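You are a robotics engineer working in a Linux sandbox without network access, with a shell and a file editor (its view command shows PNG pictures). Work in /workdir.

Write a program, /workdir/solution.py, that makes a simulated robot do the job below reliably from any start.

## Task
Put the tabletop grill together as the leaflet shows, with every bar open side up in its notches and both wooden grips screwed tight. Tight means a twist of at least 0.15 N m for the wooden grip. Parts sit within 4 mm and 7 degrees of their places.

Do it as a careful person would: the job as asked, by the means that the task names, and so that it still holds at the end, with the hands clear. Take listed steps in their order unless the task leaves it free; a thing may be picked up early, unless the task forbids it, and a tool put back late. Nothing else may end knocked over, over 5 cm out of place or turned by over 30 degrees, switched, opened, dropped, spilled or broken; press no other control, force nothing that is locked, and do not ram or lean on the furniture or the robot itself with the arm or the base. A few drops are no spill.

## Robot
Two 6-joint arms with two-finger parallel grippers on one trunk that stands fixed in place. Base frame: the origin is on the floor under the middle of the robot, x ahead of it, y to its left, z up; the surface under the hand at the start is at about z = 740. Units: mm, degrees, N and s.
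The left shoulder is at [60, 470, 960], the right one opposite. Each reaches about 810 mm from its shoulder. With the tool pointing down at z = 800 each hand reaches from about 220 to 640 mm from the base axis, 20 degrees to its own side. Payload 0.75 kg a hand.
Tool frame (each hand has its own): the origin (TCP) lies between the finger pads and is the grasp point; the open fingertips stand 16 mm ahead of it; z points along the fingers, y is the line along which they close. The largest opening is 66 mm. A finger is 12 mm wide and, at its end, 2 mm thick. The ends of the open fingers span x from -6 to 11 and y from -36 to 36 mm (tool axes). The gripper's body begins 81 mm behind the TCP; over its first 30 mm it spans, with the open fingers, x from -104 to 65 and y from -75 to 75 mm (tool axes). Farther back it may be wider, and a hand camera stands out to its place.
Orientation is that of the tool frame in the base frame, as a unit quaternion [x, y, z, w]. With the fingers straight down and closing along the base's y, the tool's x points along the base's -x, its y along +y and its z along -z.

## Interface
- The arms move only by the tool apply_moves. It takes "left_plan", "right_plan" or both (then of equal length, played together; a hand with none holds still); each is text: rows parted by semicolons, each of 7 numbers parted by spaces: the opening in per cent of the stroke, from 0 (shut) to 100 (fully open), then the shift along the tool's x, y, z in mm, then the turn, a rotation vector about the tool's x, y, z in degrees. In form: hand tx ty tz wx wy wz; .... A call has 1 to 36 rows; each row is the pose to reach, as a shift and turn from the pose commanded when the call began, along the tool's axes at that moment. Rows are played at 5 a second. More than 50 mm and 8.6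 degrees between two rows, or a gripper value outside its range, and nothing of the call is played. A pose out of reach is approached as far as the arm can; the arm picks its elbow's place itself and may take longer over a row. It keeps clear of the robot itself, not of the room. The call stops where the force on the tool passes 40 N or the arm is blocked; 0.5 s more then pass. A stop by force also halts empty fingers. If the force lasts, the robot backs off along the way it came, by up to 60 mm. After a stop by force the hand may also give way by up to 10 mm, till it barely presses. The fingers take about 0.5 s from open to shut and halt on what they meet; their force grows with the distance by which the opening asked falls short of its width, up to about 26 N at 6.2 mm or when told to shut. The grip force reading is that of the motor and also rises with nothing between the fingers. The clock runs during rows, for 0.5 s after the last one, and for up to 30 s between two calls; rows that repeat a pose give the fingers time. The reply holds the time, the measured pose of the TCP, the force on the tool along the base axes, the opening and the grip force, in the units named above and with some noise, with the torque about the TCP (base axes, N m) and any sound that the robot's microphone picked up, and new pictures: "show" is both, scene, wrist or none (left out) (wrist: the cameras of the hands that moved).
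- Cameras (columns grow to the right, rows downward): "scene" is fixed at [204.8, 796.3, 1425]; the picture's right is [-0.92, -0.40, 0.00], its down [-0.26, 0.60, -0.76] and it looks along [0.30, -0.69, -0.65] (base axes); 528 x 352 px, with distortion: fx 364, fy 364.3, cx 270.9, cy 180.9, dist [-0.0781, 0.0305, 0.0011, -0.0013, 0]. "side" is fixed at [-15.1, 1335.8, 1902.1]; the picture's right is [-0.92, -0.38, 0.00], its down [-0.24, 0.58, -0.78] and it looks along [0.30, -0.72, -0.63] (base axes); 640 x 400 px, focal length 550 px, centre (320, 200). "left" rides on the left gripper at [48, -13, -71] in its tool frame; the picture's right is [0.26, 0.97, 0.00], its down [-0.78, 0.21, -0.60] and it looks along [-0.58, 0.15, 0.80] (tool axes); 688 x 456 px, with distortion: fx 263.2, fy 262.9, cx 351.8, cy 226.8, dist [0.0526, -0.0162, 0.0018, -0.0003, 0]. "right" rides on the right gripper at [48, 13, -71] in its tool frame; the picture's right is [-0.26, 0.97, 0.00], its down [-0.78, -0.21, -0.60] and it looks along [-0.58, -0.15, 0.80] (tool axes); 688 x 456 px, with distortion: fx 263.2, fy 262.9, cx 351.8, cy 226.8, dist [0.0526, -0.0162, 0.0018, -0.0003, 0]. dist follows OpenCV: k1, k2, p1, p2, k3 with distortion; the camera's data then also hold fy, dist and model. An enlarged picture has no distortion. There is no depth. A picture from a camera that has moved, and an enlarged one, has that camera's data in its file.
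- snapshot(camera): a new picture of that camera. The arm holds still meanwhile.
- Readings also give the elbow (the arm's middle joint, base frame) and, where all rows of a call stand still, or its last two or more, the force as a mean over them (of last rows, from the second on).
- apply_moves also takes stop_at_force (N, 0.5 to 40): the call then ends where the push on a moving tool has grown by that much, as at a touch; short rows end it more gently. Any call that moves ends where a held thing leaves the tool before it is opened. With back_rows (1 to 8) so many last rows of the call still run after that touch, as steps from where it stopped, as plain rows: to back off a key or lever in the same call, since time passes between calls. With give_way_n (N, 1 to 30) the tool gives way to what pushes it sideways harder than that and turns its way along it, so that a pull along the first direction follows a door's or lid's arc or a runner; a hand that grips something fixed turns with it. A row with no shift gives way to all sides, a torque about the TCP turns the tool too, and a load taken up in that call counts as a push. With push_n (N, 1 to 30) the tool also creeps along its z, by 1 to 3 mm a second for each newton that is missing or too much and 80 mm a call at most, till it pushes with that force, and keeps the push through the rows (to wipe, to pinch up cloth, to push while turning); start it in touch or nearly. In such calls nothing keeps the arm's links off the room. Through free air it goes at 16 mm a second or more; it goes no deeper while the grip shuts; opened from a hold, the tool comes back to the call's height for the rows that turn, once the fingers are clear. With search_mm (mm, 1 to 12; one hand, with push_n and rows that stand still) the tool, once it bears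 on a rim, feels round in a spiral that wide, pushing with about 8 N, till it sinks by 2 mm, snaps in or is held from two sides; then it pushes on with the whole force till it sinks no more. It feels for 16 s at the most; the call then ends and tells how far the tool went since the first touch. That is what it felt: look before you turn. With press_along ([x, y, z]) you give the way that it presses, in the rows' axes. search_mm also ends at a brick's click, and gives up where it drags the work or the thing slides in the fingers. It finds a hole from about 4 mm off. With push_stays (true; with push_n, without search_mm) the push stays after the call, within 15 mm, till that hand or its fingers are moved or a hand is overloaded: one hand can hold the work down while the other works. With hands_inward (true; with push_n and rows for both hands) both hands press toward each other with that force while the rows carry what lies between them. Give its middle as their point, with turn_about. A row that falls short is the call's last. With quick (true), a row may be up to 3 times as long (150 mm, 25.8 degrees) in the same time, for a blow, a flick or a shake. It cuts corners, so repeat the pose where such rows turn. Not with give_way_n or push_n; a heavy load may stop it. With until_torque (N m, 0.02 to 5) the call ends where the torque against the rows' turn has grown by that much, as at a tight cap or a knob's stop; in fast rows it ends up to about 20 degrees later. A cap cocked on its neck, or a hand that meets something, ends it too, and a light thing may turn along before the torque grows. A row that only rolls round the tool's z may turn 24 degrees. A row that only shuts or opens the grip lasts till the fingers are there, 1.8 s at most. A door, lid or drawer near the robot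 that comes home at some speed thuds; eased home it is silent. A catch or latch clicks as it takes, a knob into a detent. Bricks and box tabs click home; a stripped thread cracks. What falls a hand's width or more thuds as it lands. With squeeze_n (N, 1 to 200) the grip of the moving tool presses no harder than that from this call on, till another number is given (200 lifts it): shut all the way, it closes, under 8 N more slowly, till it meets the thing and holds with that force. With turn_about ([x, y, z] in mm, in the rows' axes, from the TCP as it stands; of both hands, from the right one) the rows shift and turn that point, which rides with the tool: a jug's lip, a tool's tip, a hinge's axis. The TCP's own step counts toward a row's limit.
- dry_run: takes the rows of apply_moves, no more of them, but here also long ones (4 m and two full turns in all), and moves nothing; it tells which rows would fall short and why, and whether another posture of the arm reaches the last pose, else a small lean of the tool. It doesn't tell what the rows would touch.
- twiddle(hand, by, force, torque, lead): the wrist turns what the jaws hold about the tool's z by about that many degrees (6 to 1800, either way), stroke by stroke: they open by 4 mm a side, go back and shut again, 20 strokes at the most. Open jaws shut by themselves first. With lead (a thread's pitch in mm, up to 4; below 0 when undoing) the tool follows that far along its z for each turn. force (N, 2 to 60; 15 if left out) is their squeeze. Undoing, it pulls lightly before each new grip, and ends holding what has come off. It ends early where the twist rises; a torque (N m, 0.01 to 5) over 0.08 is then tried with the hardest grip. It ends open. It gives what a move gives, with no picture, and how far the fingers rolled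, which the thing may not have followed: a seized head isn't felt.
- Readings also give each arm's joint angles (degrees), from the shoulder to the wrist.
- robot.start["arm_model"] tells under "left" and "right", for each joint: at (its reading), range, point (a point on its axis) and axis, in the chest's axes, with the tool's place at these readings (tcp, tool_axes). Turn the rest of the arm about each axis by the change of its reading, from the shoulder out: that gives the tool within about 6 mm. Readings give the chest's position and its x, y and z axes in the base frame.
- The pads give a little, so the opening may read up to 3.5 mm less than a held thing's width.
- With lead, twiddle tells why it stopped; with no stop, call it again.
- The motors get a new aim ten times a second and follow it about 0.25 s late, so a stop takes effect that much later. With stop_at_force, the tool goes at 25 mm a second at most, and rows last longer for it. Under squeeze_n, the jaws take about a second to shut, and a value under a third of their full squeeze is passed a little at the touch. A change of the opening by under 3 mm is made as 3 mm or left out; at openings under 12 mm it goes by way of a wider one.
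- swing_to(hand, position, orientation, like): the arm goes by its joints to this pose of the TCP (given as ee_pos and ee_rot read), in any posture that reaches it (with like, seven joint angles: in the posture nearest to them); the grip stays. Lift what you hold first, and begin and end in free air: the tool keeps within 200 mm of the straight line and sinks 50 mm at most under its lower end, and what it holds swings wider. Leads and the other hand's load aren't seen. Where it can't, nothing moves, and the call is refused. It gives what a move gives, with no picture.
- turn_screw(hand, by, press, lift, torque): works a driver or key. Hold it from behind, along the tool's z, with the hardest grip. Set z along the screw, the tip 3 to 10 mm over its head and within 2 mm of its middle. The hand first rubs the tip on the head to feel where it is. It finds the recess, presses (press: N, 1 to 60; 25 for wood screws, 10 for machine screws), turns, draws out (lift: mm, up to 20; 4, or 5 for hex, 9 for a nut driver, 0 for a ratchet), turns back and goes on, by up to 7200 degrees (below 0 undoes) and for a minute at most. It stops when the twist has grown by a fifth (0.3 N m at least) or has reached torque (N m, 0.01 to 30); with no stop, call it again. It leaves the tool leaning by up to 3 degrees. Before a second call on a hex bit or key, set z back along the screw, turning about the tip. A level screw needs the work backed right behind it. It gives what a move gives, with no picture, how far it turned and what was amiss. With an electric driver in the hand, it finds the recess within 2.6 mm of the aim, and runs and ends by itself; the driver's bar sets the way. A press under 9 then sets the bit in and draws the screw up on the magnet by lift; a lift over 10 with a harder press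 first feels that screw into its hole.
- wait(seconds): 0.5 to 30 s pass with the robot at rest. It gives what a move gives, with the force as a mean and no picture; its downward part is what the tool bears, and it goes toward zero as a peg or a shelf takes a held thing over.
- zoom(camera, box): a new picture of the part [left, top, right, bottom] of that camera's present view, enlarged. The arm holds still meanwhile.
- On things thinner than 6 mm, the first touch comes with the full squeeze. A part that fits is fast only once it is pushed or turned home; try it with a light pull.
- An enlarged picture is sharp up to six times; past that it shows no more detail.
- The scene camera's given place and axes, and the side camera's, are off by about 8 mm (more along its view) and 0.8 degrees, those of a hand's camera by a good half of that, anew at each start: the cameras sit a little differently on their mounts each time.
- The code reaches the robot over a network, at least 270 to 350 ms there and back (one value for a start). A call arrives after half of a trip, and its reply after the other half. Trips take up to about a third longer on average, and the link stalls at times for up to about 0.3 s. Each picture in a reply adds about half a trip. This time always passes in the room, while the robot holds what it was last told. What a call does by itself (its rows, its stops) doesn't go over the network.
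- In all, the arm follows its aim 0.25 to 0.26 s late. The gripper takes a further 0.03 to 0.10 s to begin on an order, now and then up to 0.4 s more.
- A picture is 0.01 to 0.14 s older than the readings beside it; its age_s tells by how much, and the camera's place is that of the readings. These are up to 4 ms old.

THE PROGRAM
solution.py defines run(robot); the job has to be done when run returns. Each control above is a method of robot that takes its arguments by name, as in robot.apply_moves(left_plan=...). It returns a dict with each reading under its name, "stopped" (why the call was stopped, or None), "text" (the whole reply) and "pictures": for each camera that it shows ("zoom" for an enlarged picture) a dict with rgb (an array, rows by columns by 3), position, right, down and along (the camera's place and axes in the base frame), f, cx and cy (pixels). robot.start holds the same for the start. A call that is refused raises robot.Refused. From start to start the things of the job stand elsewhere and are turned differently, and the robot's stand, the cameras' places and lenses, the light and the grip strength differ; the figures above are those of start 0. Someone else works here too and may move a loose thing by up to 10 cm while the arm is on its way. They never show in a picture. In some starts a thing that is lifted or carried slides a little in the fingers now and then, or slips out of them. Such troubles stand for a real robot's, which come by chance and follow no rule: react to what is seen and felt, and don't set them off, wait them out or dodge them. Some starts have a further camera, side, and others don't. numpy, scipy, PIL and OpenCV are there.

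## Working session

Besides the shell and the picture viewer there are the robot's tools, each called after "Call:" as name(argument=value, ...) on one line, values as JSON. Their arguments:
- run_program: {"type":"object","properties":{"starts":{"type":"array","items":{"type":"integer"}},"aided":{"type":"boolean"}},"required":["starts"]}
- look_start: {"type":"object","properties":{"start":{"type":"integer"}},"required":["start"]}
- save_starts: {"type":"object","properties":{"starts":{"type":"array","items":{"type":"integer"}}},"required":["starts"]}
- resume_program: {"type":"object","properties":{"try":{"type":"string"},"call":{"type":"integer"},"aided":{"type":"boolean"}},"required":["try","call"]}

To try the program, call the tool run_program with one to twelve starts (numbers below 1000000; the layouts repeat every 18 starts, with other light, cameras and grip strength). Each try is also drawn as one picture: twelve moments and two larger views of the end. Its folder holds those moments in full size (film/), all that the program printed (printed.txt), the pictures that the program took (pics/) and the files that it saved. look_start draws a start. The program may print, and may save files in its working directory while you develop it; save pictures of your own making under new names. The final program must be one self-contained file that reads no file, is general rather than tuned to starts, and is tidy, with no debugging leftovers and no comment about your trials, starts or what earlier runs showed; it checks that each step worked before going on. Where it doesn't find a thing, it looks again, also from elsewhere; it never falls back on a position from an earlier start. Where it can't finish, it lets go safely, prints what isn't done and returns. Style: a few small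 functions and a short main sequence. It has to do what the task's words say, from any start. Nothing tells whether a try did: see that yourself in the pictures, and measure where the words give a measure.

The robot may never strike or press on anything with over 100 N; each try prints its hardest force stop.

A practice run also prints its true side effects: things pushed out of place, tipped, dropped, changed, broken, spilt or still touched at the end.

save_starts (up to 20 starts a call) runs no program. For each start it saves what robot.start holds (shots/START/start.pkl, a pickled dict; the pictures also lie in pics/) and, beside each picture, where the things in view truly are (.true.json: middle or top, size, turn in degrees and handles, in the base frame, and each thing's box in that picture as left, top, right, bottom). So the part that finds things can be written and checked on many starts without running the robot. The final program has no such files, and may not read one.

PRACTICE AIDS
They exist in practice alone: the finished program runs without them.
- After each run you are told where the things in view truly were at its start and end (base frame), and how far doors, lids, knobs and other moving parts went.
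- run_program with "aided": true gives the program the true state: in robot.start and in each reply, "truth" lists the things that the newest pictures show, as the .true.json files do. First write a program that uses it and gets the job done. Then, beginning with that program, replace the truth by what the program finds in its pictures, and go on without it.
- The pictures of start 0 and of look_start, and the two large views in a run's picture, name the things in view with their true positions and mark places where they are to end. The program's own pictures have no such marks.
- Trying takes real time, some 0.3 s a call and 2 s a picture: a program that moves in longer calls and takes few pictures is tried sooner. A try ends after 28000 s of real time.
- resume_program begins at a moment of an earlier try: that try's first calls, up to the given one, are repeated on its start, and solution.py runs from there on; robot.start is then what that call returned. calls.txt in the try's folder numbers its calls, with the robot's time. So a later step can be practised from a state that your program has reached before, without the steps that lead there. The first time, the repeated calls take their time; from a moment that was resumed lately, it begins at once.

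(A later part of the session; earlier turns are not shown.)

```bash
cd /workdir && cat src/a_geom.py src/b_shapes.py src/c_vision.py
```

```text
"""Puts the tabletop grill together with two arms, guided by the hand cameras.

Every thing is a union of convex solids. Its edges are matched in the pictures, and one Kalman filter
keeps the places of the things together with the errors of the arms. Units: mm, degrees, N.
"""
import collections
import contextlib
import copy
import functools
import itertools

import cv2
import numpy as np
from numpy.linalg import inv, norm, solve
from scipy import ndimage
from scipy.spatial import ConvexHull
from scipy.spatial.transform import Rotation

TABLE = 740.0
DEG = np.pi / 180
RANDOM = np.random.default_rng(0)

Fit = collections.namedtuple("Fit", "pose quality count information pull")


# ---------------------------------------------------------------- frames and arm kinematics

def shift(x=0.0, y=0.0, z=0.0):
    p = np.stack(np.broadcast_arrays(x, y, z), -1)
    T = np.tile(np.eye(4), p.shape[:-1] + (1, 1))
    T[..., :3, 3] = p
    return T


def turn(axis, degrees):
    a = np.radians(degrees)
    i, j = {"x": (1, 2), "y": (2, 0), "z": (0, 1)}[axis]
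    T = np.tile(np.eye(4), np.shape(a) + (1, 1))
    T[..., i, i] = T[..., j, j] = np.cos(a)
    T[..., j, i], T[..., i, j] = np.sin(a), -np.sin(a)
    return T


def frame(step):
    """The frame for a rotation vector followed by a shift (six numbers)."""
    step = np.asarray(step, float)
    T = shift(*step.T[3:])
    T[..., :3, :3] = Rotation.from_rotvec(step[..., :3] * DEG).as_matrix()
    return T


def step_of(T):
    return np.concatenate([Rotation.from_matrix(T[..., :3, :3]).as_rotvec() / DEG, T[..., :3, 3]], -1)


def adjoint(T):
    """Carries a small step from the axes of T into the axes that T is given in."""
    R = T[:3, :3]
    return np.block([[R, np.zeros((3, 3))], [np.cross(T[:3, 3], R.T).T * DEG, R]])


def carry(T, points):
    return points @ np.swapaxes(T[..., :3, :3], -1, -2) + T[..., None, :3, 3]


def unit(v):
    return v / (norm(v, axis=-1, keepdims=True) + 1e-12)


def heading(T):
    return np.degrees(np.arctan2(T[..., 1, 0], T[..., 0, 0]))


def batches(rows):
    return np.array_split(rows, 1 + len(rows) // 300)


def grid(*axes):
    return [a.ravel() for a in np.meshgrid(*axes, indexing="ij")]


UPPER_ARM, FOREARM, HAND = np.array([59.55, 0, 300]), 300.0, 199.74
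JOINT_LOW = np.array([-100, -95, 31, -168, 12, -170])
JOINT_HIGH = np.array([100, 68, 165, 168, 122, 170])


def shoulder(side):
    """side is 1 for the right arm and -1 for the left one."""
    return np.array([60, -470 * side, 960.0])


def links(side, q):
    """The frames after each of the six joints; the last one is the tool."""
    q = np.moveaxis(q, -1, 0)
    steps = [shift(*shoulder(side)) @ turn("z", side * q[0]), turn("y", q[1]), shift(*UPPER_ARM) @ turn("y", q[2]),
             shift(z=FOREARM) @ turn("z", side * q[3]), turn("y", q[4]), shift(z=HAND) @ turn("z", side * q[5])]
    return list(itertools.accumulate(steps, np.matmul))


def forward(side, q):
    return links(side, q)[-1]


def jacobian(side, q):
    """Columns: the step in base axes that one degree of each joint makes."""
    axes = zip(links(side, q), (2, 1, 1, 2, 1, 2))
    return np.column_stack([adjoint(T)[:, k] * (side if k == 2 else 1) for T, k in axes])


def inverse(side, T):
    """Joint angles for tool poses; where these are out of reach the tool falls short, with the elbow past its limit."""
    x, y, z = np.moveaxis(T[..., :3, 3] - HAND * T[..., :3, 2] - shoulder(side), -1, 0)
    upper, crook = norm(UPPER_ARM), np.degrees(np.arctan2(UPPER_ARM[0], UPPER_ARM[2]))
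    bend = np.arccos(np.clip((x * x + y * y + z * z - upper ** 2 - FOREARM ** 2) / (2 * upper * FOREARM), -1, 0.96))
    waist = np.degrees(np.arctan2(y, x))
    lean = np.degrees(np.arctan2(np.hypot(x, y), z) - np.arctan2(FOREARM * np.sin(bend), upper + FOREARM * np.cos(bend)))
    W = turn("y", -lean - bend / DEG) @ turn("z", -waist) @ T
    wrist = np.degrees([side * np.arctan2(W[..., 1, 2], W[..., 0, 2]), np.arccos(np.clip(W[..., 2, 2], -1, 1)),
                        side * np.arctan2(W[..., 2, 1], -W[..., 2, 0])])
    return np.stack([side * waist, lean - crook, bend / DEG + crook, *wrist], -1)


def joint_room(q):
    """Degrees left to the nearest joint limit; negative beyond it."""
    return np.minimum(q - JOINT_LOW, JOINT_HIGH - q).min(-1)


def camera_mount(side):
    quaternion = (0.19172, 0.24915, -0.75234, -0.5789) if side > 0 else (0.24915, 0.19172, -0.5789, -0.75234)
    return frame([*Rotation.from_quat(quaternion).as_rotvec() / DEG, 48.2, 12.6 * side, -70.8])


# ---------------------------------------------------------------- shapes

def block(xs, ys, zs):
    return np.column_stack(grid(xs, ys, zs)).astype(float)


def prism(outline, ends, axis):
    return np.concatenate([np.insert(np.array(outline, float), axis, end, 1) for end in ends])


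def circle(x, y, z, radius, count=24):
    a = np.linspace(0, 2 * np.pi, count + 1)
    return np.column_stack([x + radius * np.cos(a), y + radius * np.sin(a), np.full(count + 1, z)])


def lathe(x, y, profile, count=24):
    return np.concatenate([circle(x, y, z, radius, count)[1:] for radius, z in profile])


def mirrored(solids, axis):
    return solids + [s * np.where(np.arange(3) == axis, -1, 1) for s in solids]


def skin(solids, spacing):
    """Points spread over the edges and faces of convex solids."""
    points = []
    for solid in solids:
        for triangle in solid[ConvexHull(solid).simplices]:
            n = int(norm(triangle - np.roll(triangle, 1, 0), axis=1).max() / spacing * 1.5) + 1
            points.append(np.array([(i, j, n - i - j) for i in range(n + 1) for j in range(n + 1 - i)]) @ triangle / n)
    corners = np.concatenate(solids)
    points = np.concatenate(points)
    return np.concatenate([corners, points[np.unique(np.round(points / spacing), axis=0, return_index=True)[1]]])


def facets(corners):
    """The planes of a convex solid, and its edges as rows of two ends and two normals."""
    hull = ConvexHull(corners)
    normals, edges = hull.equations[:, :3], []
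    for i, k in np.ndindex(hull.neighbors.shape):
        j = hull.neighbors[i, k]
        if i < j and normals[i] @ normals[j] < 0.9999:
            edges.append([*corners[np.delete(hull.simplices[i], k)], normals[i], normals[j]])
    return np.unique(hull.equations.round(5) + 0.0, axis=0), edges


class Shape:
    """A union of convex solids with sample points on its edges and drawn lines, those of rare directions first."""

    def __init__(self, solids, lines=(), spacing=4.0, outlined=None):
        self.solids, self.lines = solids, list(lines)
        planes, edges = zip(*map(facets, solids))
        self.planes, self.firsts = np.concatenate(planes), np.cumsum([0] + [len(p) for p in planes[:-1]])
        self.corners = np.concatenate(solids)
        self.low, self.high = self.corners.min(0), self.corners.max(0)
        self.middle, self.radius = (self.low + self.high) / 2, norm(self.high - self.low) / 2
        drawn = [[a, b, np.zeros(3), np.zeros(3)] for line in lines for a, b in zip(line, line[1:])]
        edges = np.array(sum(edges[:outlined], drawn))
        counts = np.maximum(1, np.round(norm(edges[:, 1] - edges[:, 0], axis=1) / spacing)).astype(int)
        a, b, n1, n2 = np.repeat(edges, counts, 0).transpose(1, 0, 2)
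        points = a + (b - a) * np.concatenate([(np.arange(n) + 0.5) / n for n in counts])[:, None]
        along, smooth = unit(b - a), (n1 * n2).sum(1) > 0.8
        buried = np.mean([self.distance(points + 0.3 * (np.cos(t) * n1 + np.sin(t) * np.cross(along, n1))) < 0
                          for t in (np.arange(16) + 0.5) * np.pi / 8], 0)
        keep = np.flatnonzero((buried < np.where(smooth, 0.55, 0.43)) | ~n1.any(1))
        common = (along[keep] @ (along[keep].T @ along[keep]) * along[keep]).sum(1)
        keep = keep[np.argsort(RANDOM.random(len(keep)) * common ** 0.7)]
        self.points, self.along, self.n1, self.n2, self.smooth = (v[keep] for v in (points, along, n1, n2, smooth))

    def skin(self):
        return skin(self.solids, 5)

    def heights(self, points):
        return points @ self.planes[:, :3].T + self.planes[:, 3]

    def distance(self, points):
        """About how far points lie outside the shape; negative inside."""
        return np.maximum.reduceat(self.heights(points), self.firsts, -1).min(-1)

    def hides(self, points, eye, grow=-0.12):
        height = self.heights(points)
        rise = self.heights(eye) - height
        rise[abs(rise) < 1e-9] = 1e-9
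        t = (grow - height) / rise
        enter = np.maximum.reduceat(np.where(rise < 0, t, 0), self.firsts, 1)
        leave = np.minimum.reduceat(np.where(rise > 0, t, 1), self.firsts, 1)
        return (np.maximum(enter, 0) < np.minimum(leave, 1)).any(1)

    def seen_from(self, eye):
        """Indices of the edge points that show; a rounded surface has an edge only on its outline."""
        ray = eye - self.points
        shown = np.flatnonzero(~self.smooth | ((ray * self.n1).sum(1) * (ray * self.n2).sum(1) < 0))
        return shown[~self.hides(self.points[shown], eye)]


def tray(x, y, floor, top, wall):
    return ([block((-x, x), (-y, y), floor)] + mirrored([block((-x, x), (y - wall, y), (floor[1], top))], 1)
            + mirrored([block((x - wall, x), (wall - y, y - wall), (floor[1], top))], 0))


def firebox_shape():
    """Origin: on the table under the middle of the board, which stands on feet. The ring is toward -y."""
    end = tray(122, 72, (46, 50), 95, 3)[:3] + mirrored([block((-40, 40), (39, 42), (50, 57))], 1)
    half = [block((119, 122), (-69, 69), (50, 80)), block((86.5, 89.5), (-20, 20), (50, 57)),
            prism([(-47.4, 80), (47.4, 80), (47.4, 92), (44.4, 95), (-44.4, 95), (-47.4, 92)], (119, 122), 0),
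            block((90, 109.3), (-102.8, -72), (75.3, 78.3)), block((90, 109.3), (-102.8, -100), (78.3, 85)),
            block((90, 109.3), (-75, -72), (78.3, 85)), block((106.5, 109.3), (-100, -75), (78.3, 85))]
    half += mirrored([prism([(52.6, 80), (69, 80), (69, 95), (55.6, 95), (52.6, 92)], (119, 122), 0),
                      block((105, 119), (55, 69), (17, 46))], 1)
    box = [s + (0, 17.5, 0) for s in end + mirrored(half, 0)]
    board = [block((-1, 1), (-1, 1), (0, 5)), block((-190, 190), (-102.5, 102.5), (5, 17)), lathe(0, -78.5, [(20.8, 17), (20.8, 26)])]
    studs = mirrored([lathe(168, 0, [(3, 17), (3, 29.5)], 12)], 0)
    return Shape(board + box + studs, [circle(0, -78.5, 26, 17.7)])


def bearer_shape():
    teeth = [prism([(x, 28), (x + 30, 28), (x + 21, 37), (x + 9, 37)], (-2, 2), 1) for x in range(-90, 90, 30)]
    ends = mirrored([prism([(90, 28), (130, 28), (130, 37), (99, 37)], (-2, 2), 1)], 0)
    return Shape([block((-117.5, 117.5), (-2, 2), (0, 8.3)), block((-130, 130), (-2, 2), (8.3, 28))] + teeth + ends)


def bar_shape():
    flank, wall = [(0, 0), (8, 8), (6.7, 8.5), (0, 1.8)], [(8, 8), (8, 17.5), (6.7, 17.5), (6.7, 8.5)]
    lugs = mirrored([prism([(38.3, 1), (47, 1), (47, -1), (44, -4.3), (38.3, -4.3)], (-1.2, 1.2), 1)], 0)
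    return Shape(mirrored([prism(flank, (-88, 88), 0), prism(wall, (-88, 88), 0)], 1) + lugs, spacing=3)


def board_shape():
    holders = [block((68, 92), (y + 2.9 * s, y + 8.6 * s), (8, 19.5)) for y in (56, 94) for s in (1, -1)]
    pegs = [lathe(125, y, [(2.3, 8), (2.3, 16)], 12) for y in (-35, -85)]
    return Shape([block((-160, 160), (-112.5, 112.5), (0, 8))] + mirrored(holders, 0) + pegs, outlined=1)


def rack_shape():
    teeth = [prism([(y, 14.5), (y + 30, 14.5), (y + 22.5, 22), (y + 7.5, 22)], (56, 64), 0) for y in range(-90, 90, 30)]
    teeth += mirrored([prism([(90, 14.5), (106, 14.5), (106, 22), (97.5, 22)], (56, 64), 0)], 1)
    rails = mirrored([block((56, 64), (-106, 106), (8, 14.5))] + teeth, 0)
    return Shape([block((-105, 105), (-112.5, 112.5), (0, 8))] + rails, outlined=1)


def gripper_solids(width):
    sections = [(16, -1, 9, 0, 2), (-36, -21, 19, 5, 25), (-50, -27, 32, 7, 30), (-81, -27, 24, 7, 30)]
    finger = np.concatenate([block((x0, x1), (width / 2 + y0, width / 2 + y1), [z]) for z, x0, x1, y0, y1 in sections])
    return mirrored([finger], 1) + [
        block((-27, 24), (-75, 75), (-111, -81)), block((-32, 32), (-35, 35), (-215, -111)),
        prism([(-104, -95), (-62, -113), (-72, -136), (-114, -118)], (-23, 23), 1),
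        prism([(40, -76), (60, -62), (72, -80), (52, -94)], (-27, 27), 1)]


def finger_shape():
    """The clear edges of the open fingers, which show how the hand camera sits on its mount."""
    ends = [((7.3, 33.2, 15.8), (0.7, 33, 15.7)), ((-1.5, 33.2, 13.6), (-25.7, 40.1, -47.7)),
            ((1, 35.5, -4.7), (-15.8, 40.2, -50.1)), ((3, 35.7, -5.7), (9.1, 39.3, -39.1)),
            ((9.2, 35.6, 14.3), (17.2, 54.8, -28.4))]
    return Shape(gripper_solids(66)[3:4], mirrored([np.linspace(a, b, 2) for a, b in ends], 1), 1.5)


FIREBOX, BEARER, BAR, BOARD, RACK = firebox_shape(), bearer_shape(), bar_shape(), board_shape(), rack_shape()
PAN = Shape(tray(85, 37.5, (0, 2), 19.5, 2) + [block((-18.5, 18.5), (-2.8, 2.8), (2, 37.5))], spacing=3)
GUTTER = Shape(tray(105, 11, (0, 1.6), 16.5, 1.6), [circle(0, 0, 1.6, 3.7, 40)], 3)
CUP = Shape([lathe(0, 0, [(14.5, 0), (16.3, 0.8), (17, 2.5), (17, 34)])], [circle(0, 0, 34, 14.3)], 2)
GRIP = Shape([lathe(0, 0, [(11, 0), (11, 12)]),
              lathe(0, 0, [(11, 12), (13, 13.8), (13.8, 16.5), (13.8, 45), (13.1, 47.5), (11.3, 49.3), (8.8, 50)])], spacing=2)


# ---------------------------------------------------------------- pictures

class Picture:
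    """A hand camera's picture without distortion or colour cast. Poses given to it are in the camera's axes."""

    def __init__(self, data, cast=0):
        rgb, size = data["rgb"], data["rgb"].shape[1::-1]
        lens = np.array([[data["f"], 0, data["cx"]], [0, data.get("fy", data["f"]), data["cy"]], [0, 0, 1]])
        if "dist" in data:
            straight = cv2.getOptimalNewCameraMatrix(lens, np.array(data["dist"]), size, 0)[0]
            rgb, lens = cv2.undistort(rgb, lens, np.array(data["dist"]), None, straight), straight
        self.rgb, self.size, self.focal, self.centre = rgb, np.array(size), lens.diagonal()[:2], lens[:2, 2]
        self.log, self.blind = cv2.GaussianBlur(np.log(rgb.astype(np.float32) + 20) - cast, (0, 0), 0.8), 0

    def project(self, points):
        return self.focal * points[..., :2] / np.maximum(points[..., 2:], 1) + self.centre

    def shows(self, points, border=4):
        pixels = self.project(points)
        return (points[..., 2] > 20) & (pixels > border).all(-1) & (pixels < self.size - 1 - border).all(-1)

    def at(self, image, pixels, border=cv2.BORDER_CONSTANT):
        """Reads an image at a table of pixels."""
        parts = np.array_split(pixels.astype(np.float32), 1 + len(pixels) // 30000)
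        return np.concatenate([cv2.remap(image, part, None, cv2.INTER_LINEAR, borderMode=border) for part in parts])

    def normals(self, points, along):
        tangent = unit(self.project(points + 0.1 * along) - self.project(points))
        return tangent[..., ::-1] * (-1, 1)

    @functools.lru_cache(24)
    def field(self, blur):
        """How clearly an edge runs through each pixel, as a vector at twice the angle of its normal."""
        if blur:
            return cv2.GaussianBlur(self.field(0), (0, 0), blur)
        gx, gy = (cv2.Sobel(self.log, cv2.CV_32F, *order) / 4 for order in ((1, 0), (0, 1)))
        doubled = np.dstack([(gx * gx - gy * gy).sum(2), (2 * gx * gy).sum(2)]) * (1 - self.blind)
        return unit(doubled) * np.clip((np.sqrt(norm(doubled, axis=2, keepdims=True)) - 0.03) / 0.2, 0, 1)

    def without(self, pixels):
        """A copy that is blind to the edges at these pixels."""
        picture, mask = copy.copy(self), np.zeros(self.size[::-1], np.uint8)
        mask[tuple(np.round(pixels).astype(int).T[::-1])] = 1
        picture.blind = cv2.dilate(mask, np.ones((5, 5), np.uint8))[..., None]
        return picture

    def rate(self, pixels, normals, blur):
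        """For each row of pixels, how well the picture's edges agree with the given normals."""
        doubled = np.stack([normals[..., 0] ** 2 - normals[..., 1] ** 2, 2 * normals.prod(-1)], -1)
        return (self.at(self.field(blur), pixels) * doubled.astype(np.float32)).sum(-1).mean(-1)

    def tint(self, points, weights):
        """How well the colours at each row of points suit a thing, from -1 to 1."""
        colours = self.at(self.log, self.project(points))
        return (np.clip(colours @ weights[:3] + weights[3], -1, 1) * self.shows(points)).mean(-1)

    def nearest_edges(self, pixels, normals, reach):
        """How far along its normal each pixel's nearest edge lies, and how clear it is (0 to 1)."""
        steps = np.arange(-reach - 2, reach + 3)
        across = pixels[:, None] + normals[:, None] * steps[:, None]
        profile = np.mean([self.at(self.log, across + t * normals[:, None, ::-1] * (1, -1), cv2.BORDER_REPLICATE)
                           for t in (-3, -1.5, 0, 1.5, 3)], 0)
        slope = norm(profile[:, 2:] - profile[:, :-2], axis=2)
        peaks = (slope[:, 1:-1] >= slope[:, :-2]) & (slope[:, 1:-1] > slope[:, 2:])
        best = (np.minimum(slope[:, 1:-1], 0.3) * peaks * np.exp(-2 * (steps[2:-2] / reach) ** 2)).argmax(1)
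        rows = np.arange(len(best))
        a, b, c = (slope[rows, best + k] for k in range(3))
        offset = steps[2:-2][best] + np.clip(0.5 * (a - c) / (a - 2 * b + c - 1e-9), -0.5, 0.5)
        return offset, np.clip((b - 0.025) / 0.1, 0, 1) * peaks[rows, best]

    def slopes(self, pose, points):
        """How the pixels of a shape's points move with a small step of the shape."""
        moved = carry(pose @ frame(1e-3 * np.eye(6)), points)
        return np.moveaxis(self.project(moved) - self.project(carry(pose, points)), 0, -1) * 1e3


def unhidden(picture, points, screens):
    """Indices of the points that the picture shows; screens are (shape, pose, margin) that may hide them."""
    shown = np.flatnonzero(picture.shows(points))
    for screen, place, margin in screens:
        own, eye = carry(inv(place), points[shown]), inv(place)[:3, 3]
        near = np.flatnonzero(norm(np.cross(unit(own - eye), screen.middle - eye), axis=1) < screen.radius + margin)
        if len(near):
            shown = np.delete(shown, near[screen.hides(own[near], eye, margin)])
    return shown


def visible(picture, shape, pose, screens):
    shown = shape.seen_from(inv(pose)[:3, 3])
    return shown[unhidden(picture, carry(pose, shape.points[shown]), screens)]


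def sweep(picture, shape, shown, pose, doubt):
    """Tries many poses drawn with the covariance doubt, then ever closer round the best ones."""
    shown = shown[:160]
    points, root = carry(pose, shape.points[shown]), np.linalg.cholesky(doubt)
    pixels, normals = picture.project(points), picture.normals(points, shape.along[shown] @ pose[:3, :3].T)
    moves = (picture.slopes(pose, shape.points[shown]) @ root).astype(np.float32)
    spread = np.sqrt((moves ** 2).sum((1, 2)).mean())
    draws, scale = np.zeros((1, 6)), 1.3
    while scale * spread > 0.5:
        blur = np.clip(np.round(scale * spread / 3) / 2, 0.5, 4)
        children = np.repeat(draws, (int(min(3000, 300 * spread)) if len(draws) == 1 else 750) // len(draws), 0)
        draws = np.concatenate([draws, children + scale * RANDOM.normal(size=children.shape)])
        shifted = pixels + (draws.astype(np.float32) @ moves.reshape(-1, 6).T).reshape(len(draws), -1, 2)
        score = picture.rate(shifted, normals, blur)
        score -= 0.006 * abs(score.max()) * (draws ** 2).sum(1)
        draws, scale = draws[np.argsort(-score)[:25]], scale * 0.45
    return pose @ frame(root @ draws[0]), norm(moves @ draws[0], axis=1).mean()


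def align(picture, shape, pose, doubt, screens=()):
    """Fits a shape's edges near a pose; None where too little of it shows."""
    start, prior, moved = pose, inv(doubt), np.inf
    for share in (1, 0.15, 0):
        if moved > 2:
            shown = visible(picture, shape, pose, screens)
        if len(shown) < 12:
            return None
        if share and moved > 8:
            pose, moved = sweep(picture, shape, shown, pose, share * doubt)
    for reach in (4, 3, 3):
        points = carry(pose, shape.points[shown])
        normals = picture.normals(points, shape.along[shown] @ pose[:3, :3].T)
        offset, clarity = picture.nearest_edges(picture.project(points), normals, reach)
        J = np.einsum("ni,nij->nj", normals, picture.slopes(pose, shape.points[shown]))
        scale = picture.focal[0] / points[:, 2]
        trust, step = clarity * np.minimum(1, 0.6 * scale) / (6 + scale ** 2), np.zeros(6)
        for _ in range(3):
            weight = trust / (1 + ((offset - J @ step) / (0.4 * reach)) ** 2) ** 2
            information, pull = J.T @ (J * weight[:, None]), J.T @ (weight * offset)
            step = solve(information + prior, pull - prior @ step_of(inv(start) @ pose))
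        pose = pose @ frame(step)
    met = clarity * (abs(offset - J @ step) < 1 + 0.15 * scale)
    return Fit(pose, met.mean(), len(shown), information, pull - information @ step)
```

```bash
cd /workdir && cat src/d_world.py src/e_parts.py
```

```text
# ---------------------------------------------------------------- what is known of arms and things

FINGERS = finger_shape()
OPEN = 66.0


@functools.lru_cache(None)
def gripper_shape(width, solids=None):
    return Shape(gripper_solids(width)[:solids], spacing=50)


def variance(spread):
    return np.diag(np.square(np.array(spread, float)))


class Arm:
    """An arm's readings and errors: offsets of its six joints, of its base and of its camera."""

    def __init__(self, name, start):
        self.name, self.side = name, 1 if name == "right" else -1
        self.errors, self.slot, self.mount = np.zeros(18), None, camera_mount(self.side)
        self.aim, self.sense, self.trim, self.opening, self.held = None, np.zeros(6), np.zeros((2, 6)), OPEN, None
        self.adrift = False
        self.sample = Picture(start["pictures"][name])
        self.cast = self.colour_cast()
        self.read(start)
        self.bias = (self.given_tool(start["pictures"][name]) - forward(self.side, self.q))[:3, 3]

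    def colour_cast(self):
        """The fingers serve as a grey card."""
        spots = np.concatenate(mirrored([np.linspace((4, 34, 4), (12, 44, -32), 20)], 1))
        colour = np.median(self.sample.at(self.sample.log, self.sample.project(carry(inv(self.mount), spots))[None])[0], 0)
        return colour - colour.mean()

    def read(self, reply):
        """The joint readings are coarse, so the finer reading of the tool's place sharpens them."""
        q = np.delete(reply[self.name + "_joint angles"], 2)
        tcp = forward(self.side, q)[:3, 3]
        J = (adjoint(shift(*-tcp)) @ jacobian(self.side, q))[3:]
        self.q = q + np.linalg.pinv(J) @ (reply[self.name + "_ee_pos"] - tcp)
        self.width, self.torque = reply[self.name + "_grip_width"], reply[self.name + "_torque"]

    def given_tool(self, data):
        axes = Rotation.from_matrix(np.column_stack([data["right"], data["down"], data["along"]]))
        return frame([*axes.as_rotvec() / DEG, *data["position"]]) @ inv(self.mount)

    def base(self):
        return shift(*shoulder(self.side)) @ frame(self.errors[6:12]) @ shift(*-shoulder(self.side))

    def tool(self, q=None):
        """Where the tool truly is at these joint readings."""
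        return self.base() @ forward(self.side, (self.q if q is None else q) + self.errors[:6])

    def joints(self, tool):
        """The joint readings at which the tool truly is at this pose."""
        return inverse(self.side, inv(self.base()) @ tool) - self.errors[:6]

    def lens(self):
        return self.mount @ frame(self.errors[12:])

    def tool_slopes(self, q):
        return np.hstack([jacobian(self.side, q + self.errors[:6]), adjoint(shift(*shoulder(self.side))), np.zeros((6, 6))])

    def first_doubt(self):
        """The hand may be turned by some degrees against its reading, but is shifted by some millimetres only."""
        doubt = variance([1.2, 0.8, 0.8, 2.5, 2, 2.5, 0.15, 0.15, 0.05, 2, 2, 1.2, 0.5, 0.5, 0.5, 4, 4, 8])
        middle = shift(400, -100 * self.side, 800)
        G = (adjoint(inv(middle)) @ self.tool_slopes(inverse(self.side, middle @ turn("y", 180))))[3:]
        return inv(inv(doubt) + G.T @ G / 5 ** 2)


class Thing:
    """pose is in the base frame, in the tool's axes while an arm holds the thing, and None while it is lost."""

    def __init__(self, kind):
        self.kind, self.pose, self.holder, self.grasp, self.slot, self.tight = kind, None, None, None, None, False
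        self.last, self.source, self.failures, self.misses = (450, 0), None, 0, 0

    @property
    def shape(self):
        return self.kind.shape

    def where(self):
        return self.holder.tool() @ self.pose if self.holder else self.pose

    def bears(self, poses):
        return (abs(inv(self.pose) @ poses)[..., :2, 3] < self.shape.high[:2]).all(-1)

    def lose(self):
        if self.pose is not None:
            self.last = tuple(self.where()[:2, 3])
        if self.holder:
            self.holder.held = None
        self.pose, self.holder, self.tight = None, None, False


View = collections.namedtuple("View", "picture arm q width")


def camera_of(view):
    return view.arm.tool(view.q) @ view.arm.lens()


class World:
    """A Kalman filter over the errors of both arms and the poses of all things."""

    def __init__(self, robot, arms, things):
        self.robot, self.arms, self.things, self.barriers, self.table = robot, arms, things, [], None
        self.box, self.board, self.rack = things[:3]
        self.tries = collections.Counter()
        ends = np.cumsum([18] * len(arms) + [6] * len(things))
        for member, first, end in zip(arms + things, [0, *ends], ends):
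            member.slot = slice(first, end)
        self.doubt = np.eye(ends[-1])
        for arm in arms:
            self.doubt[arm.slot, arm.slot] = arm.first_doubt()

    def known(self, *but):
        return [thing for thing in self.things if thing.pose is not None and thing not in but]

    def riders(self, board):
        """The parts that stand on a board, or in the firebox."""
        parts = [thing for thing in self.known() if thing.kind.grasps and not thing.holder and not board.kind.grasps]
        return [part for part in parts if board.bears(part.pose)]

    def other(self, arm):
        return self.arms[arm is self.arms[0]]

    def save(self):
        return self.doubt.copy(), [arm.errors.copy() for arm in self.arms], [thing.pose for thing in self.things]

    def restore(self, saved):
        self.doubt = saved[0].copy()
        for arm, errors in zip(self.arms, saved[1]):
            arm.errors = errors.copy()
        for thing, pose in zip(self.things, saved[2]):
            thing.pose = pose

    def put(self, thing, pose, spread):
        """Starts anew on a thing's pose; spread is along the base's axes, or the tool's for a held thing."""
        thing.pose, thing.misses = pose, 0
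        self.doubt[thing.slot] = self.doubt[:, thing.slot] = 0
        self.doubt[thing.slot, thing.slot] = self.own_axes(thing, spread)

    def loosen(self, thing, spread):
        """Allows that a thing has moved, together with what stands on it."""
        G = np.zeros((len(self.doubt), 6))
        for other in [thing] + self.riders(thing):
            G[other.slot] = adjoint(inv(other.pose) @ thing.pose)
        self.doubt += G @ self.own_axes(thing, spread) @ G.T

    def drift(self, arm, travelled):
        """An arm's errors are not quite the same in another posture."""
        joints = slice(arm.slot.start, arm.slot.start + 6)
        self.doubt[joints, joints] += variance([0.03, 0.04, 0.04, 0.1, 0.1, 0.1]) * min(1, travelled.max() / 40)

    def own_axes(self, thing, spread):
        middle = carry(thing.pose, thing.shape.middle[None])[0]
        A = adjoint(inv(thing.pose) @ shift(*middle))
        return A @ variance(spread) @ A.T

    def relative(self, view, thing):
        """A thing's pose in a view, and how it depends on all unknowns."""
        camera, G = camera_of(view), np.zeros((6, len(self.doubt)))
        place = view.arm.tool(view.q) @ thing.pose if thing.holder is view.arm else thing.where()
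        A = adjoint(inv(place))
        G[:, thing.slot] = np.eye(6)
        G[:, view.arm.slot][:, 12:] = -A @ adjoint(camera)
        if thing.holder is not view.arm:
            G[:, view.arm.slot] -= A @ view.arm.tool_slopes(view.q)
            if thing.holder:
                G[:, thing.holder.slot] += A @ thing.holder.tool_slopes(thing.holder.q)
        return inv(camera) @ place, G

    def screens(self, view, *but):
        """Whatever may stand between the camera and a thing."""
        back = inv(camera_of(view))
        hands = [(gripper_shape(round(view.width), 2), inv(view.arm.lens()), 1.0)]
        hands += [(gripper_shape(round(arm.width)), back @ arm.tool(), 3.0) for arm in self.arms if arm is not view.arm]
        return hands + [(other.shape, back @ other.where(), -0.3) for other in self.known(*but)]

    def fit(self, view, thing, spread):
        pose, G = self.relative(view, thing)
        doubt = G @ self.doubt @ G.T + self.own_axes(thing, spread)
        return align(view.picture, thing.shape, pose, doubt, self.screens(view, thing))

    def learn(self, view, thing, fit, spread=None):
        """Takes a fit in. One that contradicts what was known shows that the thing has moved by up to spread."""
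        H, noise, total = fit.information, self.own_axes(thing, (0.05, 0.05, 0.05, 0.2, 0.2, 0.2)), 0
        pose, G = self.relative(view, thing)
        gap = step_of(inv(pose) @ fit.pose)
        if spread and gap @ solve(np.eye(6) + H @ (G @ self.doubt @ G.T + noise), H @ gap) > 20:
            self.loosen(thing, spread)
        for _ in range(3):
            gain = self.doubt @ G.T @ inv(np.eye(6) + H @ (G @ self.doubt @ G.T + noise))
            change = gain @ (fit.pull + H @ (gap + (G * total).sum(1))) - total
            total = total + change
            for arm in self.arms:
                arm.errors += change[arm.slot]
            for other in self.known():
                other.pose = other.pose @ frame(change[other.slot])
            shrink = gain @ H @ G @ self.doubt
            pose, G = self.relative(view, thing)
            gap = step_of(inv(pose) @ fit.pose)
        self.doubt -= (shrink + shrink.T) / 2

    def learn_mount(self, arm, pictures):
        """The fingers alone stay sharp in the mean of an arm's pictures."""
        picture = copy.copy(pictures[0])
        picture.log = np.log(np.mean([np.exp(p.log) for p in pictures], 0))
        mount = slice(arm.slot.start + 12, arm.slot.stop)
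        A = adjoint(arm.mount)
        fit = max((align(picture, FINGERS, inv(arm.mount @ shift(z=z)), A @ self.doubt[mount, mount] @ A.T)
                   for z in (-8, 0, 8)), key=lambda fit: fit.quality)
        arm.errors[12:] = step_of(inv(fit.pose @ arm.mount))
        self.doubt[mount, mount] = variance((0.25, 0.25, 0.25, 0.35, 0.35, 0.4))
        return fit.quality > 0.65


# ---------------------------------------------------------------- the parts and their places

Kind = collections.namedtuple("Kind", "name shape tint core least stances spins grasps seats", defaults=[(), ()])
Grasp = collections.namedtuple("Grasp", "tool opening width cost sink", defaults=[0])

GREY, RED, AMBER = np.array([-6, 0, 6, 1.8]), np.array([3, -3, 0, -1.7]), np.array([2, 0, -2, -0.7])
ANY_COLOUR = np.array([0, 0, 0, 0.5])
ONE_WAY, BOTH_WAYS, ALL_ROUND = turn("z", [0]), turn("z", [0, 180]), turn("z", np.arange(0, 360, 15))
RACK_SEATS, HOLDER_SEATS, PEG_SEATS = shift(0, np.arange(-90, 91, 30), 14.5), shift(0, [56, 94], 8), shift(125, [-35, -85], 8)


def loaded(carrier, part, seats):
    return Shape(carrier.solids + [carry(seat, solid) for seat in seats for solid in part.solids], spacing=6)


def pinches(offsets, ys, z, opening, width, cost=0):
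    """Grasps across a long part with the fingertips down to height z; the hand may lean along the part."""
    return [Grasp(shift(x, y, z + abs(lean) / 14) @ turn("y", 180 + lean) @ shift(-4, 0, -16), opening, width,
                  cost + (lean / 25) ** 2 + 1.5 * (x / max(1, *offsets)) ** 2)
            for x in offsets for y in ys for lean in range(-40, 41, 8)]


def floor_pinches(shape, rolls):
    """Grasps from above across a long part that has rolled over. The fingertips sink until they touch what it lies on."""
    grasps = []
    for roll in rolls:
        points = carry(turn("x", roll), shape.skin)
        ys = points[abs(points[:, 0]) < 25, 1]
        floor, width = turn("x", -roll) @ shift(0, (ys.min() + ys.max()) / 2, points[:, 2].min()), np.ptp(ys)
        grasps += [grasp._replace(tool=floor @ grasp.tool, sink=2.5) for grasp in pinches((-15, 15), [0], 3, round(width) + 9, width, 4)]
    return grasps


def round_grasps(z, depth, leans, opening, width):
    """Grasps across a round part's axis at height z, with the fingertips depth beyond that point."""
    return [Grasp(shift(z=z) @ turn("y", 180 + lean) @ shift(-3 * (lean != 0), 0, depth - 16), opening, width, 0)
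            for lean in leans]


def along(half, y, z):
    return block(np.linspace(-half, half, 8 // len(y)), y, [z])


BOX = Kind("firebox", FIREBOX, GREY, along(100, (-30, 65), 60), 0.5, ONE_WAY, ONE_WAY)
PARTS_BOARD = Kind("parts board", loaded(BOARD, BEARER, HOLDER_SEATS), GREY, along(110, (56, 94), 26), 0.4, ONE_WAY, ONE_WAY)
BAR_RACK = Kind("bar rack", loaded(RACK, BAR, RACK_SEATS), GREY, along(70, (-60, 60), 24), 0.4, ONE_WAY, BOTH_WAYS)
COAL_PAN = Kind("coal pan", PAN, GREY, along(72, (-25, 25), 10), 0.52, ONE_WAY, BOTH_WAYS,
                pinches((-8, 0, 8), [0], 20, 22, 5.6), shift([0], 17.5, 50))
GREASE_CUP = Kind("grease cup", CUP, RED, block((-9, 9), (-9, 9), (8, 26)), 0.25, turn("y", [0, 90]), ALL_ROUND,
                  round_grasps(26, 6, (0, 12, -12, 24, -24, 36, -36), 46, 34) + round_grasps(17, 6, (45, -45, 90, -90), 46, 34),
                  shift([0], -78.5, 19))
GREASE_GUTTER = Kind("grease gutter", GUTTER, GREY, along(95, [0], 8), 0.55, turn("x", [0, 90, 180]), BOTH_WAYS,
                     pinches((-40, -20, 0, 20, 40), (-10.2, 10.2), 6, 11, 1.6) + floor_pinches(GUTTER, (90, -90, 180)),
                     shift([0], -70, 78.3))
NOTCHED_BEARER = Kind("bearer", BEARER, GREY, along(115, [0], 18), 0.42, turn("x", [0, 90]), BOTH_WAYS,
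                      pinches((-30, -15, 0, 15, 30), [0], 14, 18, 4) + pinches((-30, -15, 15, 30), [0], 20, 14, 4, 2)
                      + floor_pinches(BEARER, (90, -90)), shift(0, [67.5, -32.5], 72))
GRILL_BAR = Kind("bar", BAR, GREY, along(80, [0], 9), 0.55, turn("x", [0, 61, 90, 180]), BOTH_WAYS,
                 pinches((-30, -15, 0, 15, 30), [0], 8.5, 24, 16) + pinches((-20, 0, 20), (-7.35, 7.35), 9.5, 11, 1.3, 8)
                 + floor_pinches(BAR, (61, -61, 90, -90, 180)), shift(np.arange(-90, 91, 30), 17.5, 100) @ turn("z", 90))
WOODEN_GRIP = Kind("wooden grip", GRIP, AMBER, block((-6, 6), (-6, 6), (6, 40)), 0.55, turn("y", [0, 90]), ALL_ROUND,
                   round_grasps(43, 6, [0], 38, 27.6) + round_grasps(36, 7, (25, -25, 40, -40, 50, -50, 65, -65, 90, -90), 38, 27.6)
                   + round_grasps(28, 7, (115, -115, 135, -135), 38, 27.6)
                   + [Grasp(shift(z=25) @ turn("z", a) @ turn("x", 90) @ shift(-3, 0, -9), 62, 50, 2) for a in (0, 7.5)],
                   shift([-168, 168], 0, 19))
LEAFLET_ORDER = (COAL_PAN, GREASE_CUP, GREASE_GUTTER, NOTCHED_BEARER, GRILL_BAR, WOODEN_GRIP)
```

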